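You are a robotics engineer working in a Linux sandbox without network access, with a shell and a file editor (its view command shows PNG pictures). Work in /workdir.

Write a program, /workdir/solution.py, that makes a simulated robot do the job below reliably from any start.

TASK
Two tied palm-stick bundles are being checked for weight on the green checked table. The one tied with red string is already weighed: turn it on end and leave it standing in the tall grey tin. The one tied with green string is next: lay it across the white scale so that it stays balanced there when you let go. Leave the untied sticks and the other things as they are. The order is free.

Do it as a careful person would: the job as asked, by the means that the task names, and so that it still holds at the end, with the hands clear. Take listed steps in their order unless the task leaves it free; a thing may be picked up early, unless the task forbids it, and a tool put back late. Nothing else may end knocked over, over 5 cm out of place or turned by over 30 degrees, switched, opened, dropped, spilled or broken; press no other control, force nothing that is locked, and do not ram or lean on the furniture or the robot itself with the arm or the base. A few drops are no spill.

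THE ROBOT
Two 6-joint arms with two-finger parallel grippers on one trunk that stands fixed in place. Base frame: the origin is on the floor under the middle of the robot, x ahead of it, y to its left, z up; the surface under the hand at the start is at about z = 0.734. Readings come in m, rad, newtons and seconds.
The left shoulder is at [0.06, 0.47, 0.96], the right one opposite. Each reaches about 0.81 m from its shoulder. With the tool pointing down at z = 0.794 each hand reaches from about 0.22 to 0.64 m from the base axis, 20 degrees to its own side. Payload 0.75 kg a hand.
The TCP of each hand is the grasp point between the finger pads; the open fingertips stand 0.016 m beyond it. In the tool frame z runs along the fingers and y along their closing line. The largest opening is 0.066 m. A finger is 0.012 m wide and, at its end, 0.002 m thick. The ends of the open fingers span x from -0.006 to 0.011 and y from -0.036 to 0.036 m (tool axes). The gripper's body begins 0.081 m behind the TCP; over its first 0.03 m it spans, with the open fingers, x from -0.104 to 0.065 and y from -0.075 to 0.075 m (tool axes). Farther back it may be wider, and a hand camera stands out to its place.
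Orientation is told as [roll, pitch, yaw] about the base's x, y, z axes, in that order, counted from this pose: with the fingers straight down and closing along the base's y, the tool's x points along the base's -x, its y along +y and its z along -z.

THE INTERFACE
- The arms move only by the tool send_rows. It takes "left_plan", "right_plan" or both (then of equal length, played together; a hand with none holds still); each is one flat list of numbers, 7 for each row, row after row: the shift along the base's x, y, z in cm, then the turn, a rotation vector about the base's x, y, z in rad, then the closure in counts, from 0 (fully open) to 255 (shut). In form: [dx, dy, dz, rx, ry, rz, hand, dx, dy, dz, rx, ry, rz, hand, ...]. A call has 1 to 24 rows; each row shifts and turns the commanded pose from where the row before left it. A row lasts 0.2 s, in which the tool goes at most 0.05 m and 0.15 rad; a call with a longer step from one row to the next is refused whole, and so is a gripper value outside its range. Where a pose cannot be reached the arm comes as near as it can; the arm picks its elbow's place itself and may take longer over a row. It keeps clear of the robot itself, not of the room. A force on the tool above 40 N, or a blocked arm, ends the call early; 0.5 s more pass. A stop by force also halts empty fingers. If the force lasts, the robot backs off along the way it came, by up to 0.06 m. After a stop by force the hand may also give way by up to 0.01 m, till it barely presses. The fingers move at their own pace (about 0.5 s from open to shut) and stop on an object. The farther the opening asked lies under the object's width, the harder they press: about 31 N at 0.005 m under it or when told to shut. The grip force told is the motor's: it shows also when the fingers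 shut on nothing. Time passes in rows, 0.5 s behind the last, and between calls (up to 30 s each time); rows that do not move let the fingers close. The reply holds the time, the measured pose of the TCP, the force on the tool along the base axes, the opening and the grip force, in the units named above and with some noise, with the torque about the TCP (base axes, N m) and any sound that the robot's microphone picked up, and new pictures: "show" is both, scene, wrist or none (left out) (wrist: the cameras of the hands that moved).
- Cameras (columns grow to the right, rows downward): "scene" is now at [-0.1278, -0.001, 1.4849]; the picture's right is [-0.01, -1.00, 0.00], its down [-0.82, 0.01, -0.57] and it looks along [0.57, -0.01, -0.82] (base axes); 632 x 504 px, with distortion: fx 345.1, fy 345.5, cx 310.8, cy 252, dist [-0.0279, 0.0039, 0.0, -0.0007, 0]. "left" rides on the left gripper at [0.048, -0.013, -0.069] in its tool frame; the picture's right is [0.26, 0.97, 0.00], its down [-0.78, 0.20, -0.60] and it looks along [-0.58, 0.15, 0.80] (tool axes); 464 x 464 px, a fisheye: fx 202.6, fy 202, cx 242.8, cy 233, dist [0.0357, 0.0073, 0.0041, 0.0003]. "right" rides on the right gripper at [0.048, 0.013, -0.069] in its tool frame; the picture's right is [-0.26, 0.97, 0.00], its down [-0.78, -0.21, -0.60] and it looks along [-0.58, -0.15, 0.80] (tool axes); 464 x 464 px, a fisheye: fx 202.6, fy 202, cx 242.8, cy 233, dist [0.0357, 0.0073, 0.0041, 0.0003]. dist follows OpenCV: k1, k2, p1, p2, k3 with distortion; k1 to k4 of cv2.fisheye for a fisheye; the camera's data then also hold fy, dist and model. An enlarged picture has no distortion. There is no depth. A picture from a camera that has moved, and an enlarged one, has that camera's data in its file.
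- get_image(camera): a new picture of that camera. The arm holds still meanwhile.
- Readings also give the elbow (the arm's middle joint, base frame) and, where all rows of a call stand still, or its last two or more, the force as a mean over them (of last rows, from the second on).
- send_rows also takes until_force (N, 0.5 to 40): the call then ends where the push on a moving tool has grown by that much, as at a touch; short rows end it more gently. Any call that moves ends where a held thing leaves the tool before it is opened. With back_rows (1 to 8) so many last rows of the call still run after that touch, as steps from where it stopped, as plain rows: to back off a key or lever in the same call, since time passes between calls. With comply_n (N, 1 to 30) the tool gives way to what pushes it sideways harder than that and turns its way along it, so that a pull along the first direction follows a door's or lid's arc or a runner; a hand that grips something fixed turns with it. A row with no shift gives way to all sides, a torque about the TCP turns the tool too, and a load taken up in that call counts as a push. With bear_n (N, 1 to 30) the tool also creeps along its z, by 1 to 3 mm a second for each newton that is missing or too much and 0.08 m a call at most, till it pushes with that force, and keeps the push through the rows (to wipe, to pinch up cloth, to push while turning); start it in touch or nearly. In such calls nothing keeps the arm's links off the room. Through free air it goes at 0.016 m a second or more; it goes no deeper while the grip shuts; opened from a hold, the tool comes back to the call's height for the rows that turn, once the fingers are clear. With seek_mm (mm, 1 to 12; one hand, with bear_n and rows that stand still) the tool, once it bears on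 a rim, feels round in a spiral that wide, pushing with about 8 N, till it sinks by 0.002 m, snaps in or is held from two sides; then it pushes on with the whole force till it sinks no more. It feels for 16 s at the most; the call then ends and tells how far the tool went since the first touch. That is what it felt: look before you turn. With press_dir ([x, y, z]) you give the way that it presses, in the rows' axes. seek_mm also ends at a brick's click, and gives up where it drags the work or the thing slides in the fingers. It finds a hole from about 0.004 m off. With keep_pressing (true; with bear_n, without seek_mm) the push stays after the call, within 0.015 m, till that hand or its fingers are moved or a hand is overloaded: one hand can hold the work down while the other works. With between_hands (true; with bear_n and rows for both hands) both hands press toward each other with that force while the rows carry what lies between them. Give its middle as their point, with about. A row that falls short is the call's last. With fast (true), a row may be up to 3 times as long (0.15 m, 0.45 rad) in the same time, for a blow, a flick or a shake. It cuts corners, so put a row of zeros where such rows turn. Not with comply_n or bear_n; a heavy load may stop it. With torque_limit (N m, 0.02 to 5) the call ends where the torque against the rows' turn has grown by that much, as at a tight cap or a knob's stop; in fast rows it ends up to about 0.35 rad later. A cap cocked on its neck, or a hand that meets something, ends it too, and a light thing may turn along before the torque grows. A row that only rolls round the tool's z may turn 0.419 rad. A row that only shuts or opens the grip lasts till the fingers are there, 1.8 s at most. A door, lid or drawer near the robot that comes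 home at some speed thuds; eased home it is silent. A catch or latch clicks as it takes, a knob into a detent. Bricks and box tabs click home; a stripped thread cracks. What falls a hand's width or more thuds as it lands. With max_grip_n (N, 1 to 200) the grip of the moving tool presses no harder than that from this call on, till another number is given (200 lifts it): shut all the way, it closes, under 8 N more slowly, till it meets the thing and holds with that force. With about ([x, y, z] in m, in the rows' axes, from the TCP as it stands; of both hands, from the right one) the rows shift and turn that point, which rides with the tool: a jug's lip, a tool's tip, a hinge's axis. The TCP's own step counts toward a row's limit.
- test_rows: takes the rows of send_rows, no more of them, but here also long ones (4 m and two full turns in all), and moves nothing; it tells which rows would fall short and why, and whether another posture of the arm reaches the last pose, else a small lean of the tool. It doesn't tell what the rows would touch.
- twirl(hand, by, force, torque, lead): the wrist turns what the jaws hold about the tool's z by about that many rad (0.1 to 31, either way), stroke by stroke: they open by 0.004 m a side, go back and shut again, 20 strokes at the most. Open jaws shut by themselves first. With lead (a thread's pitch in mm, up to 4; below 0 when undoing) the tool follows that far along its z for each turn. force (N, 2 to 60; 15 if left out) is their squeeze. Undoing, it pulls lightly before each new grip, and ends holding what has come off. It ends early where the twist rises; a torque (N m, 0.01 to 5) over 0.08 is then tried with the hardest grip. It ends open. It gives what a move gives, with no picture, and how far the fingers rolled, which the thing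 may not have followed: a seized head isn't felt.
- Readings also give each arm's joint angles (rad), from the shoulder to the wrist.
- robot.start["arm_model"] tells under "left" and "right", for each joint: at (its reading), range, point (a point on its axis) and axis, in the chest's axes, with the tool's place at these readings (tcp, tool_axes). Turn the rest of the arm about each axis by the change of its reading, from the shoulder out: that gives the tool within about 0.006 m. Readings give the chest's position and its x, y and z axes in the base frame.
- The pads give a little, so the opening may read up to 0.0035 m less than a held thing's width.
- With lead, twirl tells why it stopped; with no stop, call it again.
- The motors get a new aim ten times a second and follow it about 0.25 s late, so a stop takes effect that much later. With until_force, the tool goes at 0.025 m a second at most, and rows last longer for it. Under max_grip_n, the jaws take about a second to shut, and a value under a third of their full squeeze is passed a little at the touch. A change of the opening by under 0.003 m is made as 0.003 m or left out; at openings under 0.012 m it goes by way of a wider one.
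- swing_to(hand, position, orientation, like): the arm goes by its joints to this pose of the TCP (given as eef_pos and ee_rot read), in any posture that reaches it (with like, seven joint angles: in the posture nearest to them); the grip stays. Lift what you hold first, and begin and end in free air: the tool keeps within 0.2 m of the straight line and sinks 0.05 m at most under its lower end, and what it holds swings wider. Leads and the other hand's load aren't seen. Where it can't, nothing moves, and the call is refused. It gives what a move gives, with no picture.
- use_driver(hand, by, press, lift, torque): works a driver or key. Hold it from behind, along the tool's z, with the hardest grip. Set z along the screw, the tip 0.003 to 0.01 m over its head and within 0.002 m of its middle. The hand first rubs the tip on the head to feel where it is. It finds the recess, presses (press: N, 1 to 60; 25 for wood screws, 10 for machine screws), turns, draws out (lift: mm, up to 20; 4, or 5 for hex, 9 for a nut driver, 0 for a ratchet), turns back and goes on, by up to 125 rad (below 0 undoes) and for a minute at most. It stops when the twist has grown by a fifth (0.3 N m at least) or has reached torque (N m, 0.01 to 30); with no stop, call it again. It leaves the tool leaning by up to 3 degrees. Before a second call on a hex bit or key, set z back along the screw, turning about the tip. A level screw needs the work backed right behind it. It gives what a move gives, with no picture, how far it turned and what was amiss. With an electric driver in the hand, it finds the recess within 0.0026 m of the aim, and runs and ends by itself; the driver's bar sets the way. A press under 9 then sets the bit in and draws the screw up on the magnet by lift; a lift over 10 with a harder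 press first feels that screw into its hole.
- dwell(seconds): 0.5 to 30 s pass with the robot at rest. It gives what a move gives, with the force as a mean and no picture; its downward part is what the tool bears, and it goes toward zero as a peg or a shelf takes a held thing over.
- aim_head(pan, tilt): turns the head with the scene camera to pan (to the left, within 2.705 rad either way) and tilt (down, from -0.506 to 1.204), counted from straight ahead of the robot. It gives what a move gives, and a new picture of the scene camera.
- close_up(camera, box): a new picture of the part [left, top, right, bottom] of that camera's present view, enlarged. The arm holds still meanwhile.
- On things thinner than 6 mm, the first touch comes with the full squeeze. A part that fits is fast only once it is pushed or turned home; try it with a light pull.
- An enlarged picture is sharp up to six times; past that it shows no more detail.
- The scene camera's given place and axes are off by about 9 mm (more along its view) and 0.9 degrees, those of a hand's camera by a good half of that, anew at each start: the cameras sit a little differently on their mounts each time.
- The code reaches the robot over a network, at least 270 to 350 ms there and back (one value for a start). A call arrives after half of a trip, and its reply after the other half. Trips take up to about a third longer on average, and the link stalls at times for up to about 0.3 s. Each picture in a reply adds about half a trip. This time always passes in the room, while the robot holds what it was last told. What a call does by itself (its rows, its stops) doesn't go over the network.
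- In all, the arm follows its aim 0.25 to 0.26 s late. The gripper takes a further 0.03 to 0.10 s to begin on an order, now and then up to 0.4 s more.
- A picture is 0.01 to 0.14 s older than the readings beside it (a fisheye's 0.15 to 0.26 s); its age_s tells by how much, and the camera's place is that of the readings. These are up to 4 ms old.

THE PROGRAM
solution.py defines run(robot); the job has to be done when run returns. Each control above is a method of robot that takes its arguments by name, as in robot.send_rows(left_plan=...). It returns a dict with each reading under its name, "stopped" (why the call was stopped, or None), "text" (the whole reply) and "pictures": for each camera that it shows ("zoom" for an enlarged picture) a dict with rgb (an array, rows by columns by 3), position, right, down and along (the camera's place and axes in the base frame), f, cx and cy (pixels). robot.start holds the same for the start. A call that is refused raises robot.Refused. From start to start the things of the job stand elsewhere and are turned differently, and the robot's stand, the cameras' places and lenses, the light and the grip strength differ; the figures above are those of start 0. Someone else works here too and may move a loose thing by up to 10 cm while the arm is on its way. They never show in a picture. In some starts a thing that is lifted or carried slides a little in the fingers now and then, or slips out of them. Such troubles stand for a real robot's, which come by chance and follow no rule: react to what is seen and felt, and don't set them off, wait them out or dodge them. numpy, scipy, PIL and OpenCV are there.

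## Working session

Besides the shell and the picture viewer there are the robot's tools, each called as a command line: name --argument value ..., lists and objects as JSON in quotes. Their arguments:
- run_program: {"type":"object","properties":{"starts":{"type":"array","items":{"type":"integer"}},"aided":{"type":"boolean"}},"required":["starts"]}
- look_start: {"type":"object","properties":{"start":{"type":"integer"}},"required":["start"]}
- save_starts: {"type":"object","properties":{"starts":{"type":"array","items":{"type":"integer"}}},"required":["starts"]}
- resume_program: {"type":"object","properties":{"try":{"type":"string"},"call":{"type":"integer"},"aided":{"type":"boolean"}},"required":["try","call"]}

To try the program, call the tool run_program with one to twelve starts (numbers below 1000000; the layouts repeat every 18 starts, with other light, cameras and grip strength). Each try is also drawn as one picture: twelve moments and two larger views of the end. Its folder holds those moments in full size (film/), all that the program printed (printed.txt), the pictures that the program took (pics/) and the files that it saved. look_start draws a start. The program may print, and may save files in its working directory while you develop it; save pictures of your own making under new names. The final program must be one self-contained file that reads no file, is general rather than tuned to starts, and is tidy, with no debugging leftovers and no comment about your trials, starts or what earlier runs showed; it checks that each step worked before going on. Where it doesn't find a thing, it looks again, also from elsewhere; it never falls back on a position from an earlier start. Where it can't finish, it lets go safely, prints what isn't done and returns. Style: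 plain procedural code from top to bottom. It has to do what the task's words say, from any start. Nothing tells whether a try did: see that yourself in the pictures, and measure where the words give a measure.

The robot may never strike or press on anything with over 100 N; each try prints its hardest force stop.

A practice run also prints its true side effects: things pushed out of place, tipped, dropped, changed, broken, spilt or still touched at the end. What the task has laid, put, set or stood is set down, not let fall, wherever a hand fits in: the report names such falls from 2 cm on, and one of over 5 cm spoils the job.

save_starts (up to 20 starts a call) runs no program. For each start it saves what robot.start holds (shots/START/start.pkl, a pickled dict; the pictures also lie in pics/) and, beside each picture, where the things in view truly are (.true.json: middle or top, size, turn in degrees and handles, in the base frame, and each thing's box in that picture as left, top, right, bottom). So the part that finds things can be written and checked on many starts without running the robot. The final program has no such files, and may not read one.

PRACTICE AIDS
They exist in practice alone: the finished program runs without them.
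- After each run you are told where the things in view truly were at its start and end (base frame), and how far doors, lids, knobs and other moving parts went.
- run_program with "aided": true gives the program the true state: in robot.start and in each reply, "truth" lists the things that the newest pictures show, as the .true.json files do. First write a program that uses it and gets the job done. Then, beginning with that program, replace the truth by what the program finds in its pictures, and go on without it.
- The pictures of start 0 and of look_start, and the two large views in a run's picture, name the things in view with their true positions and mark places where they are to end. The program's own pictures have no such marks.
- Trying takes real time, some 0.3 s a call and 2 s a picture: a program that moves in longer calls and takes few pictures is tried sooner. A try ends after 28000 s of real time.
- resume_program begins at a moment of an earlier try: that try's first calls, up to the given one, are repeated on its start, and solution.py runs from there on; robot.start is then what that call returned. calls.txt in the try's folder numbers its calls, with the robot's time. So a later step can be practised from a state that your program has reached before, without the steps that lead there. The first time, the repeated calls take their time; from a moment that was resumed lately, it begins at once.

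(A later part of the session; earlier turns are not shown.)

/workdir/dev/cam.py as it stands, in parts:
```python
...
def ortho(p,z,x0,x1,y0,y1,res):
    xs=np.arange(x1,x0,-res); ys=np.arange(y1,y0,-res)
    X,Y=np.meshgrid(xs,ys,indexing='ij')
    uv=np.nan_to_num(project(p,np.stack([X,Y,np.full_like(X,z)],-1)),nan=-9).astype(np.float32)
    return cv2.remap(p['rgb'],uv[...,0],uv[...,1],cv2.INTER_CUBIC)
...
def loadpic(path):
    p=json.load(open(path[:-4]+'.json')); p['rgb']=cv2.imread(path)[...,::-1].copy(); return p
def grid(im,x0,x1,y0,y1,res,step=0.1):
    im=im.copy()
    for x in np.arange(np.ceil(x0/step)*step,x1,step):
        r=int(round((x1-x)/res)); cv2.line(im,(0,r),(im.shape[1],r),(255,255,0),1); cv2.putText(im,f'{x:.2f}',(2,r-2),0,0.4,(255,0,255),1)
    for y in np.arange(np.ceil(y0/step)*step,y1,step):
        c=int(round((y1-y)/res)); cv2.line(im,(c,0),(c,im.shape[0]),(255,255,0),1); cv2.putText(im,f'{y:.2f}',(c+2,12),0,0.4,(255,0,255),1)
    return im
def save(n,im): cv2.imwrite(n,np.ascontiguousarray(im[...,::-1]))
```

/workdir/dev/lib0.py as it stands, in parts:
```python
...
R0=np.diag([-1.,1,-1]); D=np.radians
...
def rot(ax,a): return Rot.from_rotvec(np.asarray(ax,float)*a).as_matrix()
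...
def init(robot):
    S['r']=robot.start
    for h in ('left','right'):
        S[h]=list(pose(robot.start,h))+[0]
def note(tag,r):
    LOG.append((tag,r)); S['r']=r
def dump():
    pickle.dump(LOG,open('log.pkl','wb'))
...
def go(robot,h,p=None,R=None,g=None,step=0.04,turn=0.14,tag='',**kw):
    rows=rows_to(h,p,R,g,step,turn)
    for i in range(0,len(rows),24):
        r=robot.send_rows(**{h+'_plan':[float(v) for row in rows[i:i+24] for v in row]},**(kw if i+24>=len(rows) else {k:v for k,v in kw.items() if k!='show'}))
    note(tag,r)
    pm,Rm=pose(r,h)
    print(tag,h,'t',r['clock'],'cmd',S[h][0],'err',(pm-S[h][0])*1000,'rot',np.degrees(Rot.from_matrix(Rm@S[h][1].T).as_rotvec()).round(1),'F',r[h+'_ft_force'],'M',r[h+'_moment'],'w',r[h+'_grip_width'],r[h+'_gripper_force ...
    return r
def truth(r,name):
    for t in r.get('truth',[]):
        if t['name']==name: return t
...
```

```bash
cd /workdir/runs/002_start0; ls . pics; cat calls.txt; head -c 5000 printed.txt
```

```text
.:
calls.txt
film
film.png
log.pkl
pics
printed.txt
solution.py

pics:
000_left.json
000_left.png
000_right.json
000_right.png
000_scene.json
000_scene.png
003_scene.json
003_scene.png
004_zoom.json
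004_zoom.png
005_zoom.json
005_zoom.png
006_zoom.json
006_zoom.png
007_zoom.json
007_zoom.png
008_zoom.json
008_zoom.png
011_right.json
011_right.png
011_scene.json
011_scene.png
012_right.json
012_right.png
012_scene.json
012_scene.png
013_left.json
013_left.png
014_zoom.json
014_zoom.png
016_right.json
016_right.png
016_scene.json
016_scene.png
017_zoom.json
017_zoom.png
1 2.5 s send_rows
2 4.3 s send_rows
3 5.7 s aim_head
4 6.2 s close_up
5 6.6 s close_up
6 7.1 s close_up
7 7.6 s close_up
8 8.1 s close_up
9 11.5 s send_rows
10 14.8 s send_rows
11 16.5 s send_rows
12 19.8 s send_rows
13 20.2 s close_up
14 21.4 s send_rows
15 22.7 s send_rows
16 23.3 s close_up
dict_keys(['stopped', 'text', 'clock', 'left_eef_pos', 'left_ee_rot', 'left_ft_force', 'left_moment', 'left_grip_width', 'left_gripper_force', 'left_joint angles', 'left_elbow', 'right_eef_pos', 'right_ee_rot', 'right_ft_force', 'right_moment', 'right_grip_width', 'right_gripper_force', 'right_joint angles', 'right_elbow', 'chest position', 'chest axes', 'head pan, tilt', 'truth', 'pictures', 'arm_model'])
[{'name': 'red-tied stick bundle', 'centre': [0.574, -0.05, 0.775], 'size': [0.084, 0.483, 0.036], 'yaw': -90.0, 'tilt': 0, 'foot_top_z': [0.755, 0.795]}, {'name': 'tall stick tin', 'centre': [0.464, -0.268, 0.836], 'size': [0.1, 0.1, 0.19], 'yaw': -98.0, 'tilt': 1, 'foot_top_z': [0.74, 0.931]}, {'name': 'tied stick bundle', 'centre': [0.526, 0.175, 0.759], 'size': [0.11, 0.483, 0.038], 'yaw': -81.0, 'tilt': 0, 'foot_top_z': [0.74, 0.778]}, {'name': 'bundle scale pan', 'top': [0.538, -0.05, 0.758], 'size': [0.146, 0.14], 'yaw': -90.0}, {'name': 'raffia tail', 'centre': [0.322, 0.099, 0.749], 'corners': [[0.351, 0.113, 0.765], [0.351, 0.113, 0.765], [0.29, 0.082, 0.744], [0.29, 0.082, 0.744]], 'top_z': 0.765}, {'name':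 'bundle scale tare button', 'centre': [0.434, -0.105, 0.759], 'handles': [[0.434, -0.105, 0.761]], 'moves': 'slides', 'axis': [0.0, 0.0, -1.0], 'now': -0.0, 'shut_open': [0.0, 0.002]}, {'name': 'raffia tail', 'centre': [0.328, 0.168, 0.743], 'corners': [[0.346, 0.146, 0.75], [0.325, 0.206, 0.741], [0.325, 0.206, 0.741], [0.33, 0.144, 0.743]], 'top_z': 0.75}, {'name': 'raffia tail', 'centre': [0.418, 0.113, 0.748], 'corners': [[0.471, 0.11, 0.743], [0.367, 0.115, 0.767], [0.367, 0.115, 0.767], [0.471, 0.11, 0.743]], 'top_z': 0.767}, {'name': 'bundle scale', 'centre': [0.52, -0.05, 0.749], 'size': [0.17, 0.22, 0.018], 'yaw': -90.0, 'tilt': 0, 'foot_top_z': [0.74, 0.758]}]
left aside left t 2.5 cmd [0.25 0.4  1.12] err [ 2.2 -2.2  3.3] rot [-0.8  0.2 -0.2] F [9.2, -3.8, 6.8] M [-0.23, -0.32, -0.01] w 0.0659 0.1 q [0.354, -0.478, 0.0, 1.817, 0.005, 1.812, 0.351] None
right aside right t 4.3 cmd [ 0.24 -0.3   1.15] err [2.  6.8 2.2] rot [ 0.3  0.  -0. ] F [8.1, 8.7, 8.3] M [0.27, -0.43, -0.05] w 0.0659 0.0 q [0.771, -0.3, 0.0, 1.574, 0.0, 1.874, 0.768] None
clock: 5.7
left_eef_pos: [0.2516, 0.3998, 1.1225]
left_ee_rot: [-0.002, 0.012, 0.0]
left_ft_force: [6.9, -4.0, 5.1]
left_moment: [-0.17, -0.25, 0.01]
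left_grip_width: 0.0659
left_gripper_force: 0.1
left_joint angles: [0.346, -0.48, 0.0, 1.82, 0.005, 1.813, 0.346]
left_elbow: [-0.0209, 0.499, 1.254]
right_eef_pos: [0.2419, -0.2944, 1.1515]
right_ee_rot: [-0.007, 0.007, 0.0]
right_ft_force: [7.9, 8.1, 7.6]
right_moment: [0.23, -0.36, -0.06]
right_grip_width: 0.0659
right_gripper_force: 0.0
right_joint angles: [0.768, -0.302, 0.0, 1.578, 0.0, 1.876, 0.766]
right_elbow: [0.0369, -0.4921, 1.2639]
chest position: [0.0, -0.0002, 0.9599]
chest axes: [[1.0, 0.0, 0.0], [0.0, 1.0, 0.0], [0.0, 0.0, 1.0]]
head pan, tilt: [0.0, 0.901]
dict_keys(['stopped', 'text', 'clock', 'left_eef_pos', 'left_ee_rot', 'left_ft_force', 'left_moment', 'left_grip_width', 'left_gripper_force', 'left_joint angles', 'left_elbow', 'right_eef_pos', 'right_ee_rot', 'right_ft_force', 'right_moment', 'right_grip_width', 'right_gripper_force', 'right_joint angles', 'right_elbow', 'chest position', 'chest axes', 'head pan, tilt', 'truth', 'pictures']) dict_keys(['scene'])
1.57 times; it has an f, cx and cy of its own
{'position': array([-0.1236,  0.    ,  1.49  ]), 'right': array([ 0., -1.,  0.]), 'down': array([-0.7836,  0.    , -0.6213]), 'along': array([ 0.6213,  0.    , -0.7836]), 'f': 542.2, 'cx': 356.4, 'cy': 312.7, 'age_s': 0.051, 'rgb': (504, 632, 3)}
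turn1 right t 11.5 cmd [ 0.4  -0.12  1.05] err [-1.6 -3.4  2.1] rot [ 0.   1.5 -0.7] F [-16.5, -18.5, -13.2] M [0.19, -0.37, -0.08] w 0.0659 0.0 q [0.789, 0.487, 0.0, 0.901, 0.019, 1.773, -0.766] None
turn2 right t 14.8 cmd [ 0.48 -0.08  0.95] err [-0.9 -2.9  4.8] rot [-1.4  0.9 -0.2] F [4.4, 4.2, 7.2] M [-0.37, 0.28, 0.02] w 0.0659 0.0 q [0.723, 0.595, 0.0, 1.072, 0.072, 1.199, -2.41] None
hover right t 16.5 cmd [ 0.535 -0.065  0.85 ] err [-7.1 -6.6 -2. ] rot [-2.3  1.8  0. ] F [-21.8, -15.9, 0.2] M [-0.37, 0.31, 0.08] w 0.0659 0.1 q [0.681, 0.894, 0.0, 0.88, 0.087, 1.119, -2.468] None
left look left t 19.8 cmd [0.4  0.22 0.9 ] err [-6.9  2.2  4.2] rot [ 0.2  0.8 -1. ] F [-9.4, 2.1, 1.8] M [0.27, -0.2, 0.2] w 0.0659 0.1 q [0.379, 0.098, 0.0, 2.292, 1.473, 0.569, -2.016] None
still right t 21.4 cmd [ 0.535 -0.065  0.85 ] err [-5.3 -5.2 -2.1] rot [-2.1  1.7  0. ] F [-14.1, -11.9, 1.4] M [-0.28, 0.26, 0.03] w 0.0659 0.0 q [0.679, 0.901, 0.0, 0.869, 0.089, 1.117, -2.468] None
low right t 22.7 cmd [ 0.548 -0.052  0.805] err [-5.5 -7.9 -3.2] rot [-2.1  1.7  0. ] F [-24.9, -20.1, 2.0] M [-0.12, 0.09, 0.0] w 0.0659 0.3 q [0.679, 1.049, 0.0, 0.735, 0.089, 1.105, -2.47] None
1.16 times; it has an f, cx and cy of its own
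```

View /workdir/runs/002_start0/film.png

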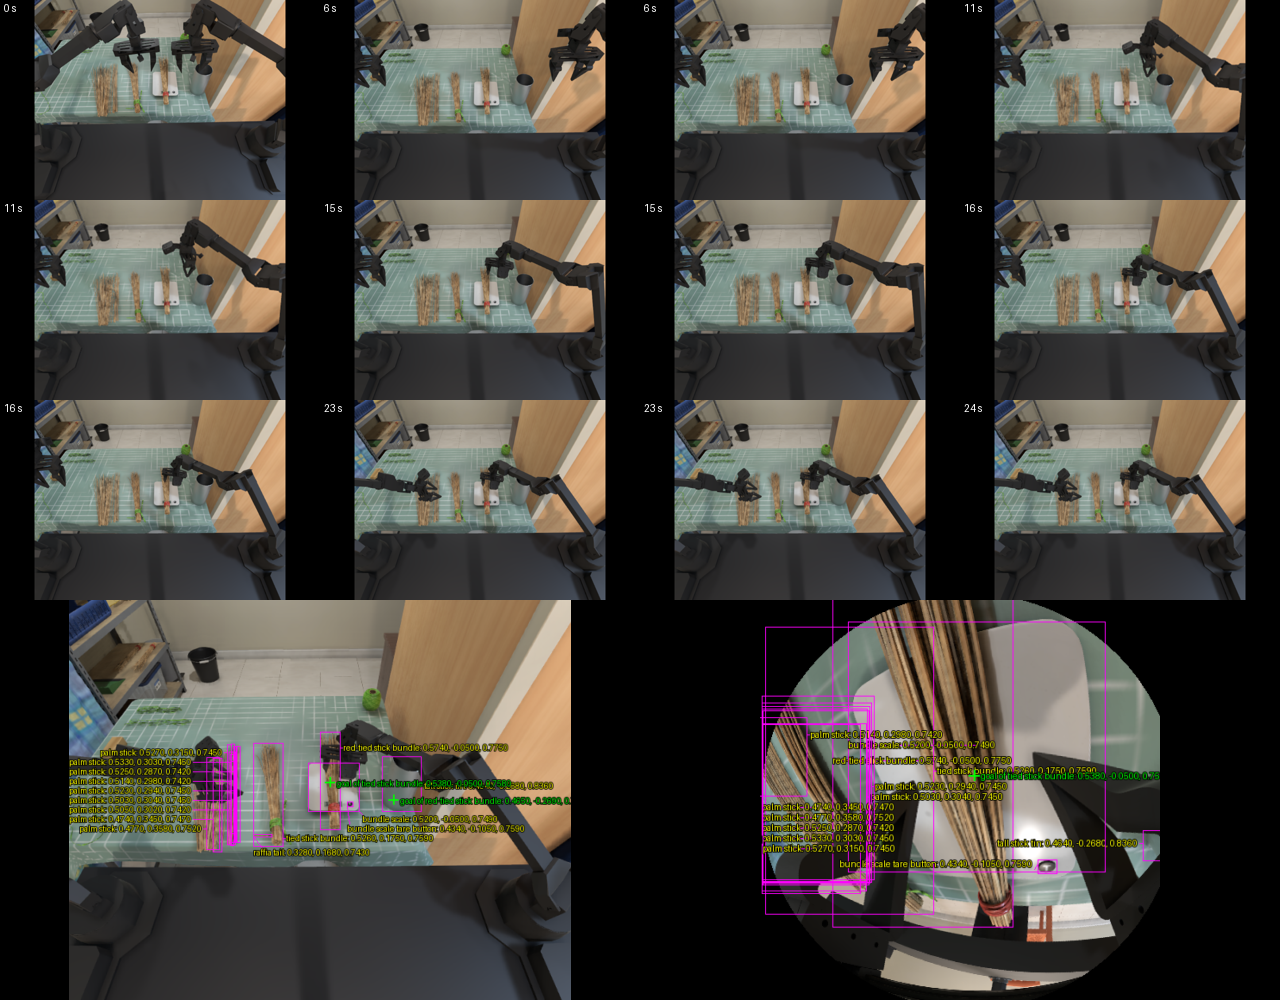

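```bash
cd /workdir/dev; cat > mont.py <<'E'
import sys, cv2, numpy as np, glob, os
def mont(files,out,cols=3,h=504):
    ims=[]
    for f in files:
        im=cv2.imread(f); im=cv2.resize(im,(int(im.shape[1]*h/im.shape[0]),h),interpolation=cv2.INTER_AREA if im.shape[0]>h else cv2.INTER_CUBIC)
        cv2.putText(im,'/'.join(f.split('/')[-3::2]),(5,15),0,0.5,(0,255,255),1); ims.append(im)
    rows=[np.hstack(ims[i:i+cols]) for i in range(0,len(ims),cols)]
    w=max(r.shape[1] for r in rows)
    cv2.imwrite(out,np.vstack([np.pad(r,((0,0),(0,w-r.shape[1]),(0,0))) for r in rows]))
if __name__=='__main__':
    d=glob.glob(f'/workdir/runs/{sys.argv[1]}*')[0]
    files=[f for a in sys.argv[5:] for f in sorted(glob.glob(f'{d}/pics/{a}*.png'))]
    mont(files,sys.argv[2],int(sys.argv[3]),int(sys.argv[4]))
E
python3 mont.py 002 /tmp/a.png 3 504 003 004 005 006 007 008; python3 mont.py 002 /tmp/b.png 3 560 011_r 012_r 016_r 013 014 017
```

```text
(no output)
```

View /tmp/a.png

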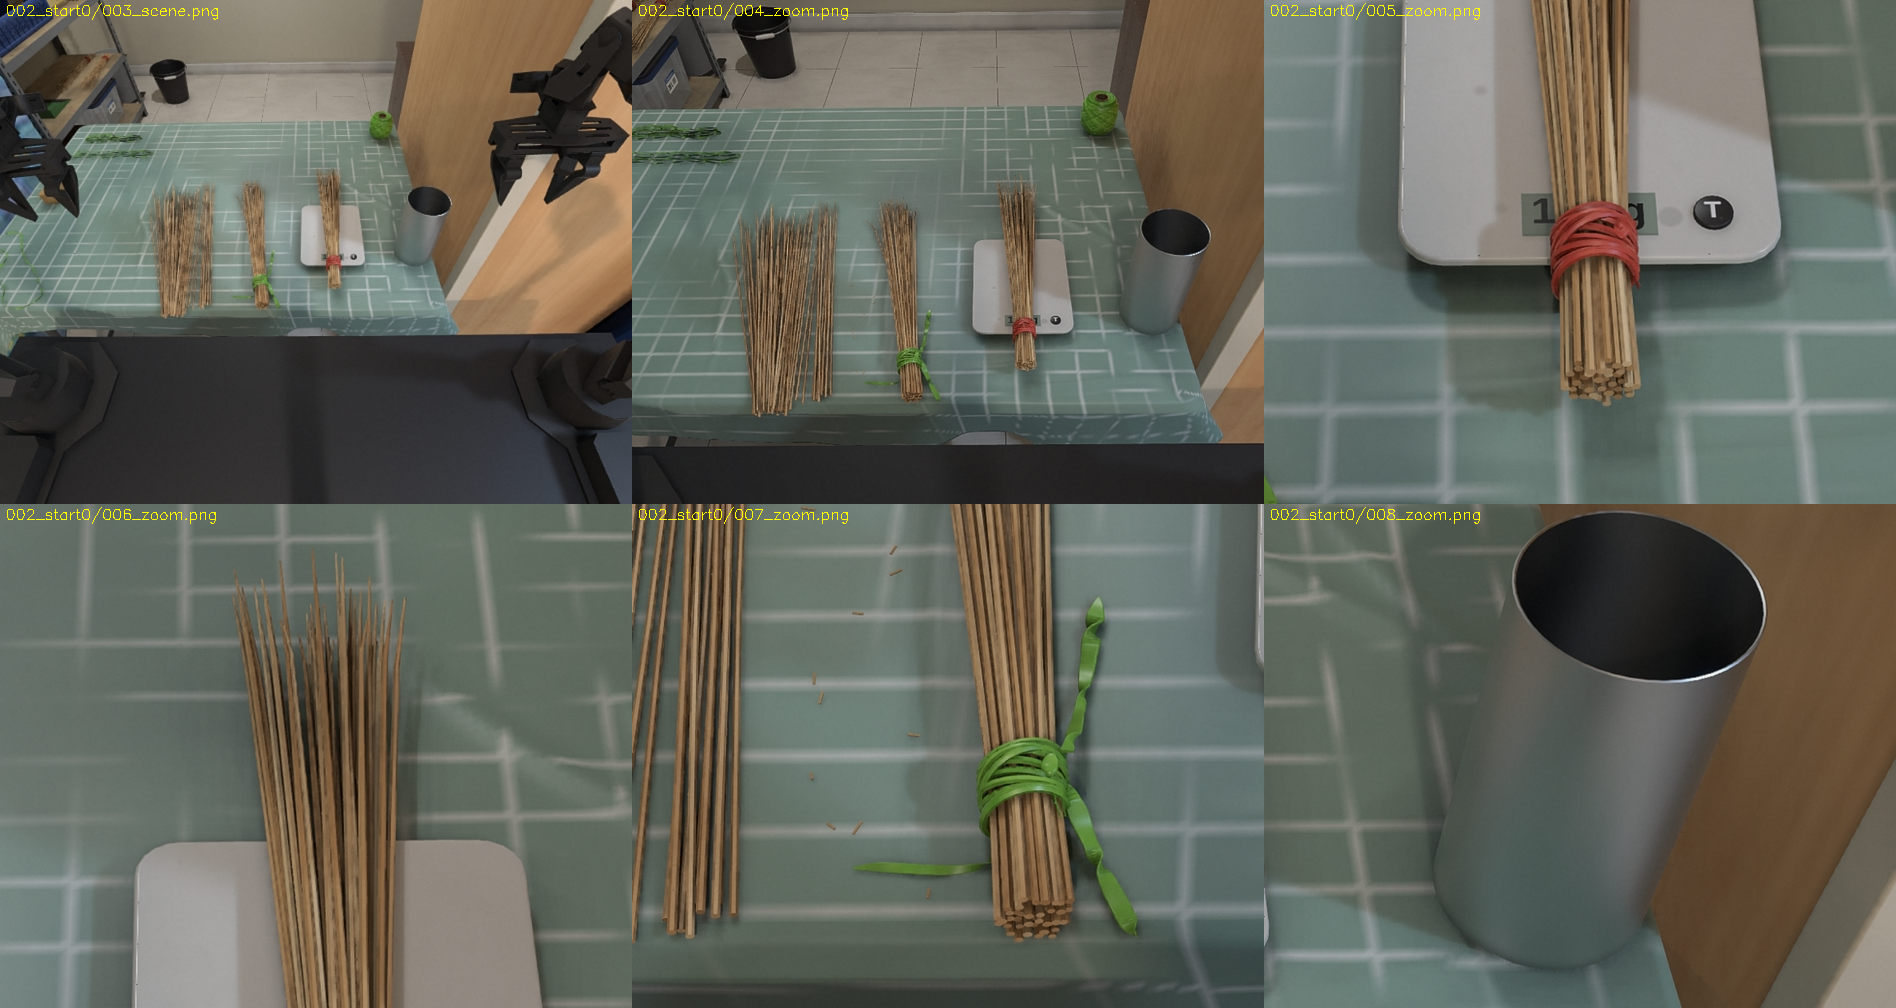

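View /tmp/b.png

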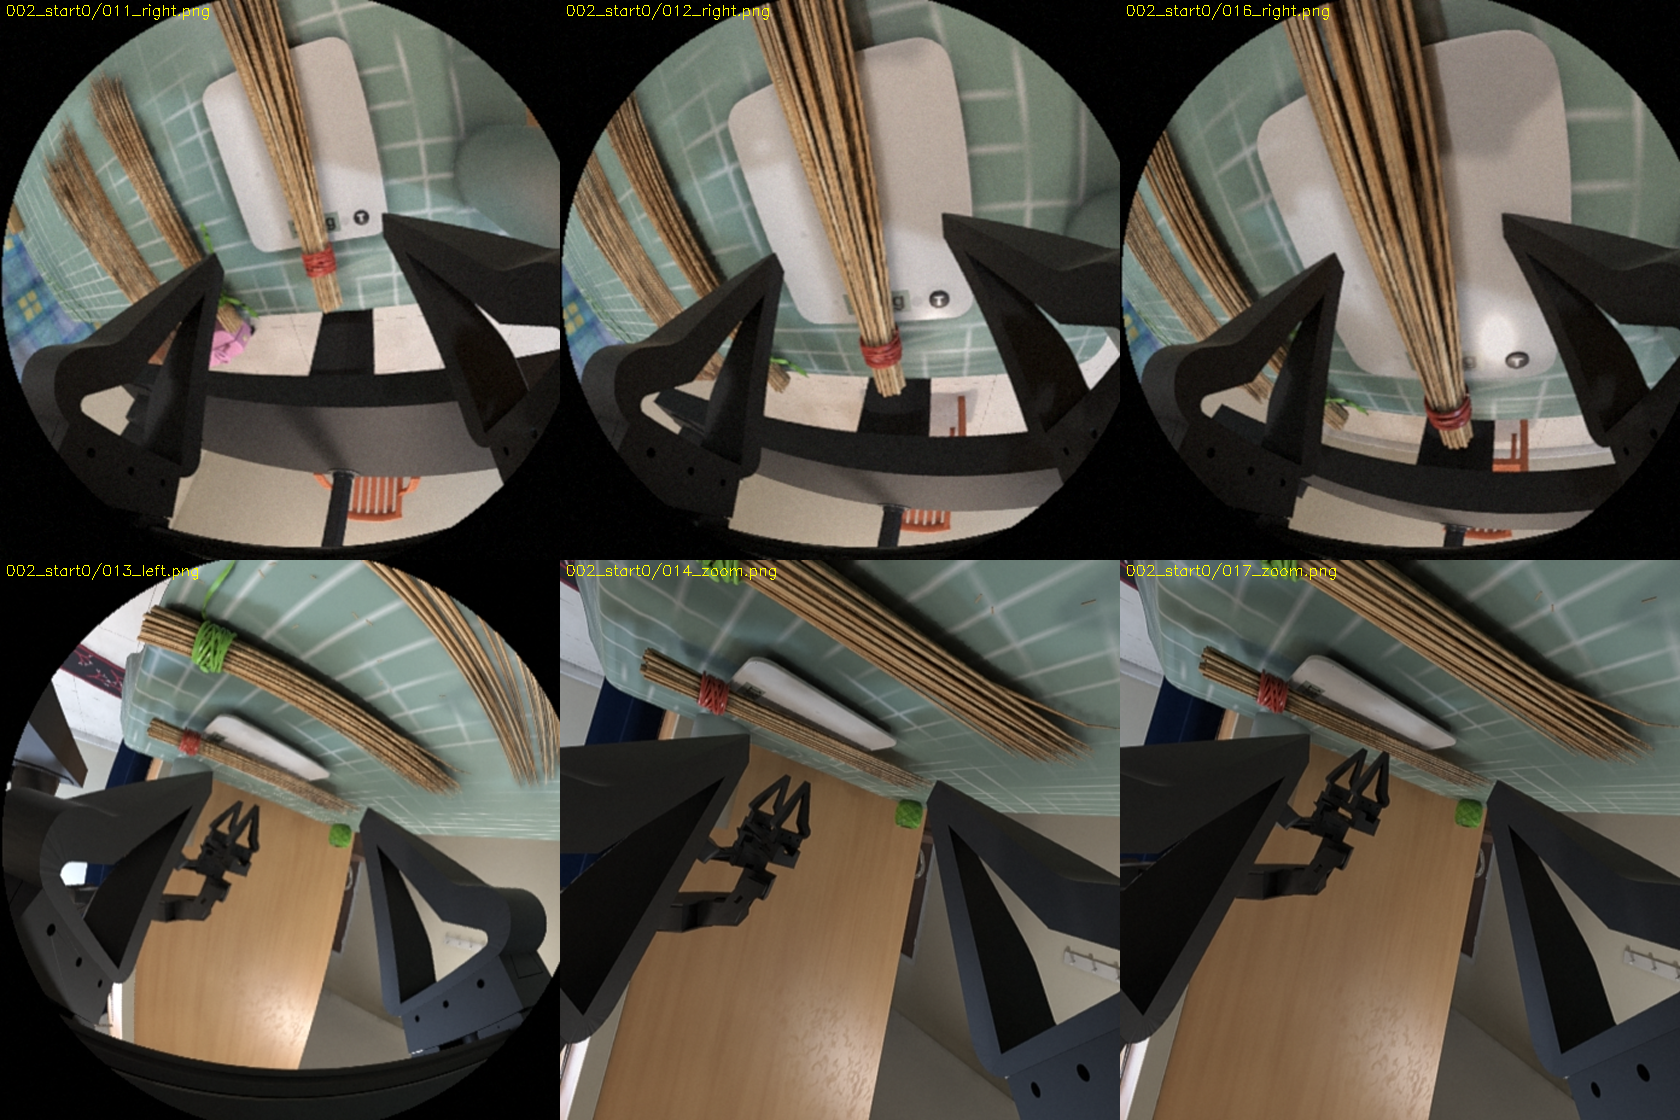

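```bash
cd /workdir/dev; python3 -c "
from cam import *
B=(0.26,0.86,-0.16,0.06,0.0007)
d='/workdir/runs/002_start0/pics/'
ims=[grid(ortho(loadpic(d+f+'.png'),z,*B),*B,step=0.05) for f,z in (('005_zoom',0.775),('006_zoom',0.775),('011_right',0.775),('012_right',0.775),('016_right',0.775))]
B=(0.26,0.86,0.06,0.28,0.0007)
ims.append(grid(ortho(loadpic(d+'004_zoom.png'),0.758,*B),*B,step=0.05))
save('/tmp/a.png',np.hstack(ims))
"
```

```text
(no output)
```

View /tmp/a.png

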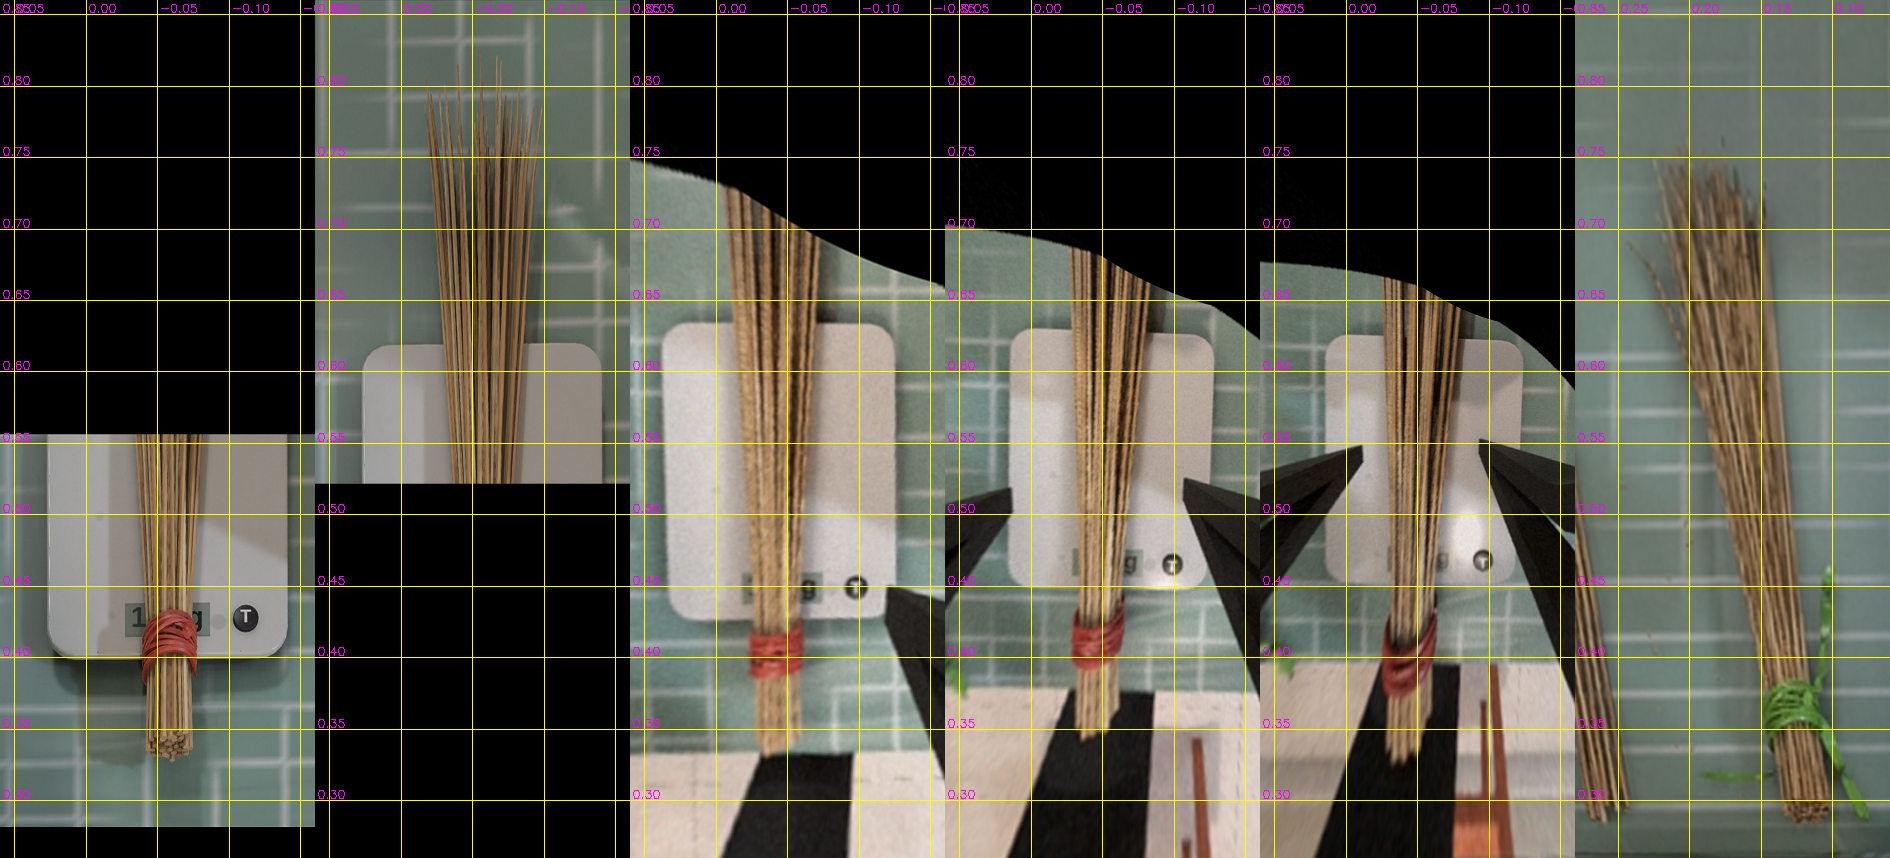

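```bash
cd /workdir/dev; cat > e2.py <<'E'
RED='red-tied stick bundle'
def tr(r,names=(RED,)):
    for n in names:
        t=truth(r,n)
        if t: print('    TRUE',n,{k:v for k,v in t.items() if k not in('name','size')})
def run(robot):
    init(robot); st=robot.start
    go(robot,'left',[0.30,0.30,1.05],tag='left aside')
    go(robot,'right',[0.38,-0.12,1.05],rot(Z,D(90))@R0,tag='turn1')
    Rg=rot(X,D(15))@rot(Y,D(-10))@R0@rot(Z,np.pi)
    go(robot,'right',[0.48,-0.08,0.95],Rg,tag='turn2')
    go(robot,'left',[0.33,0.16,0.86],rot(Z,D(-45))@rot(Y,D(-45))@R0,tag='left look')
    go(robot,'right',[0.548,-0.055,0.82],Rg,tag='low',show='wrist')
    go(robot,'right',[0.553,-0.046,0.787],Rg,tag='lower',step=0.01,show='wrist')
    r=robot.close_up(camera='left',box=[170,130,330,290]); note('lz',r)
    r=go(robot,'right',g=255,tag='shut',show='wrist'); tr(r)
    r=robot.close_up(camera='left',box=[170,130,330,290]); note('lz',r)
    r=go(robot,'right',[0.53,-0.06,0.85],tag='lift',step=0.02,show='both'); tr(r)
    r=robot.close_up(camera='left',box=[130,130,370,370]); note('lz',r)
    go(robot,'left',[0.30,0.2,1.0],rot(Z,D(-60))@rot(Y,D(-50))@R0,tag='left look')
    r=go(robot,'right',[0.50,-0.08,1.0],tag='lift2',step=0.02,show='both'); tr(r)
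    Ri=rot(Y,D(-100))@R0@rot(Z,np.pi)
    r=go(robot,'right',[0.50,-0.10,1.19],Ri,tag='up',turn=0.08,show='both'); tr(r)
    r=go(robot,'right',[0.464,-0.20,1.19],Ri,tag='near',step=0.02,show='both'); tr(r)
    r=go(robot,'right',[0.464,-0.268,1.19],Ri,tag='over',step=0.02,show='both'); tr(r,(RED,'tall stick tin'))
    r=robot.close_up(camera='right',box=[200,250,400,450]); note('lz',r)
    r=robot.get_image(camera='left'); note('l',r)
    dump()
E
cat lib0.py e2.py > ../solution.py
```

```text
(no output)
```

run_program --starts '[0]' --aided true

```text
start 0: the program ran to its end; ended at 36 s after 18 calls; force stops 0; side effects: bundle is still touched; picture: runs/003_start0/film.png
truly, at the start (base frame, m): red-tied stick bundle middle [0.574, -0.05, 0.775], turned -90.0 degrees; tall stick tin middle [0.464, -0.268, 0.836], turned -98.0 degrees; tied stick bundle middle [0.526, 0.175, 0.759], turned -81.0 degrees; bundle scale pan top [0.538, -0.05, 0.758], turned -90.0 degrees; raffia tail middle [0.322, 0.099, 0.749]; bundle scale tare button middle [0.434, -0.105, 0.759], slid to -0.0 (shut 0.0, open 0.002); raffia tail middle [0.328, 0.168, 0.743]; raffia tail middle [0.418, 0.113, 0.748]; bundle scale middle [0.52, -0.05, 0.749], turned -90.0 degrees
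truly, at the end (base frame, m): red-tied stick bundle middle [0.486, -0.271, 1.206], turned -105.0 degrees; tall stick tin middle [0.464, -0.268, 0.836], turned -98.0 degrees; tied stick bundle middle [0.526, 0.175, 0.759], turned -81.0 degrees; bundle scale pan top [0.538, -0.05, 0.758], turned -90.0 degrees; raffia tail middle [0.328, 0.168, 0.743]; raffia tail middle [0.322, 0.099, 0.749]; raffia tail middle [0.418, 0.113, 0.748]; palm stick middle [0.477, 0.358, 0.752], turned -81.0 degrees; palm stick middle [0.474, 0.345, 0.747], turned -81.0 degrees; palm stick middle [0.481, 0.366, 0.754], turned -80.0 degrees; palm stick middle [0.503, 0.304, 0.745], turned -81.0 degrees; palm stick middle [0.482, 0.356, 0.745], turned -82.0 degrees; palm stick middle [0.476, 0.363, 0.751], turned -82.0 degrees; palm stick middle [0.505, 0.302, 0.742], turned -82.0 degrees; palm stick middle [0.497, 0.357, 0.75], turned -83.0 degrees; palm stick middle [0.486, 0.351, 0.746], turned -82.0 degrees
truly, parts that move: bundle scale tare button slides from 0 (shut) to 2 (open) mm: -0 at the start, -0 to -0 on the way, -0 at the end
w 0.0659 0.1 q [0.681, 1.019, 0.0, 0.744, 0.089, 1.121, -2.466] None
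lower right t 14.8 cmd [ 0.553 -0.046  0.787] err [-3.7 -5.9 -1.5] rot [-1.7  1.5 -0.1] F [-28.6, -22.3, 1.8] M [0.29, -0.33, 0.03] w 0.0659 0.1 q [0.682, 1.134, 0.0, 0.62, 0.089, 1.127, -2.463] None
shut right t 17.3 cmd [ 0.553 -0.046  0.787] err [-4.3 -4.9 -1.7] rot [-1.8  1.7  0. ] F [-27.1, -22.3, 1.1] M [0.31, -0.35, -0.02] w 0.0492 31.2 q [0.684, 1.138, 0.0, 0.614, 0.091, 1.131, -2.464] None
    TRUE red-tied stick bundle {'centre': [0.573, -0.054, 0.775], 'yaw': -90.0, 'tilt': 1, 'foot_top_z': [0.754, 0.796]}
lift right t 19.6 cmd [ 0.53 -0.06  0.85] err [ -5.1  -7.9 -27.7] rot [-3.2  3.4  0. ] F [27.1, 21.1, -4.8] M [-0.18, 0.3, 0.04] w 0.0492 31.0 q [0.688, 0.953, 0.0, 0.848, 0.089, 1.121, -2.459] None
    TRUE red-tied stick bundle {'centre': [0.549, -0.071, 0.811], 'yaw': -90.0, 'tilt': 1, 'foot_top_z': [0.791, 0.832]}
left look left t 22.4 cmd [0.3 0.2 1. ] err [-6.  17.6 16.8] rot [3.6 5.7 3.7] F [-1.1, -1.6, -8.1] M [-0.09, -0.29, 0.07] w 0.0659 0.2 q [0.686, -0.44, 0.0, 2.337, 0.464, 0.557, -0.583] None
lift2 right t 24.8 cmd [ 0.5  -0.08  1.  ] err [ -1.5  -3.  -29.3] rot [-3.5  3.8 -0.1] F [-2.3, -2.0, -10.6] M [0.37, -0.19, 0.02] w 0.0492 31.4 q [0.696, 0.724, 0.0, 0.78, 0.08, 1.424, -2.423] None
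    TRUE red-tied stick bundle {'centre': [0.523, -0.086, 0.959], 'yaw': -90.0, 'tilt': 2, 'foot_top_z': [0.936, 0.983]}
up right t 29.9 cmd [ 0.5  -0.1   1.19] err [ 0.9  4.  -8.7] rot [-0.7  2.4 -0.5] F [7.2, 9.5, 2.7] M [0.01, 0.31, 0.38] w 0.0492 31.5 q [0.997, 0.337, 0.0, 1.466, -1.862, 1.061, -1.237] None
    TRUE red-tied stick bundle {'centre': [0.519, -0.104, 1.204], 'yaw': -104.0, 'tilt': 92, 'foot_top_z': [0.962, 1.447]}
near right t 32.3 cmd [ 0.464 -0.2    1.19 ] err [  4.5   5.  -10.2] rot [-1.2  2.4 -1.3] F [8.1, 14.9, -1.5] M [0.16, -0.06, -0.38] w 0.0492 30.8 q [0.923, 0.028, 0.0, 1.899, -1.96, 1.047, -1.087] None
    TRUE red-tied stick bundle {'centre': [0.486, -0.203, 1.203], 'yaw': -105.0, 'tilt': 92, 'foot_top_z': [0.96, 1.446]}
over right t 34.2 cmd [ 0.464 -0.268  1.19 ] err [ 4.9  4.5 -6.8] rot [-0.8  2.3 -1.2] F [9.9, 12.0, -0.5] M [0.1, -0.08, -0.41] w 0.0492 31.4 q [0.784, -0.136, 0.0, 2.077, -2.054, 0.935, -1.0] None
    TRUE red-tied stick bundle {'centre': [0.486, -0.271, 1.207], 'yaw': -105.0, 'tilt': 92, 'foot_top_z': [0.964, 1.449]}
    TRUE tall stick tin {'centre': [0.464, -0.268, 0.836], 'yaw': -98.0, 'tilt': 1, 'foot_top_z': [0.74, 0.931]}
```

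```bash
cd /workdir/dev; ls ../runs/003_start0/pics/*.png | xargs -n1 basename | tr '\n' ' '; python3 mont.py 003 /tmp/a.png 3 540 006_r 007 008_r 009 010_r 011;  python3 mont.py 003 /tmp/b.png 3 500 014 015 016 017 018 019
```

```text
000_left.png 000_right.png 000_scene.png 007_right.png 008_right.png 009_zoom.png 010_right.png 012_zoom.png 013_right.png 013_scene.png 014_zoom.png 016_right.png 016_scene.png 017_right.png 017_scene.png 018_right.png 018_scene.png 019_right.png 019_scene.png 020_zoom.png 021_left.png 
```

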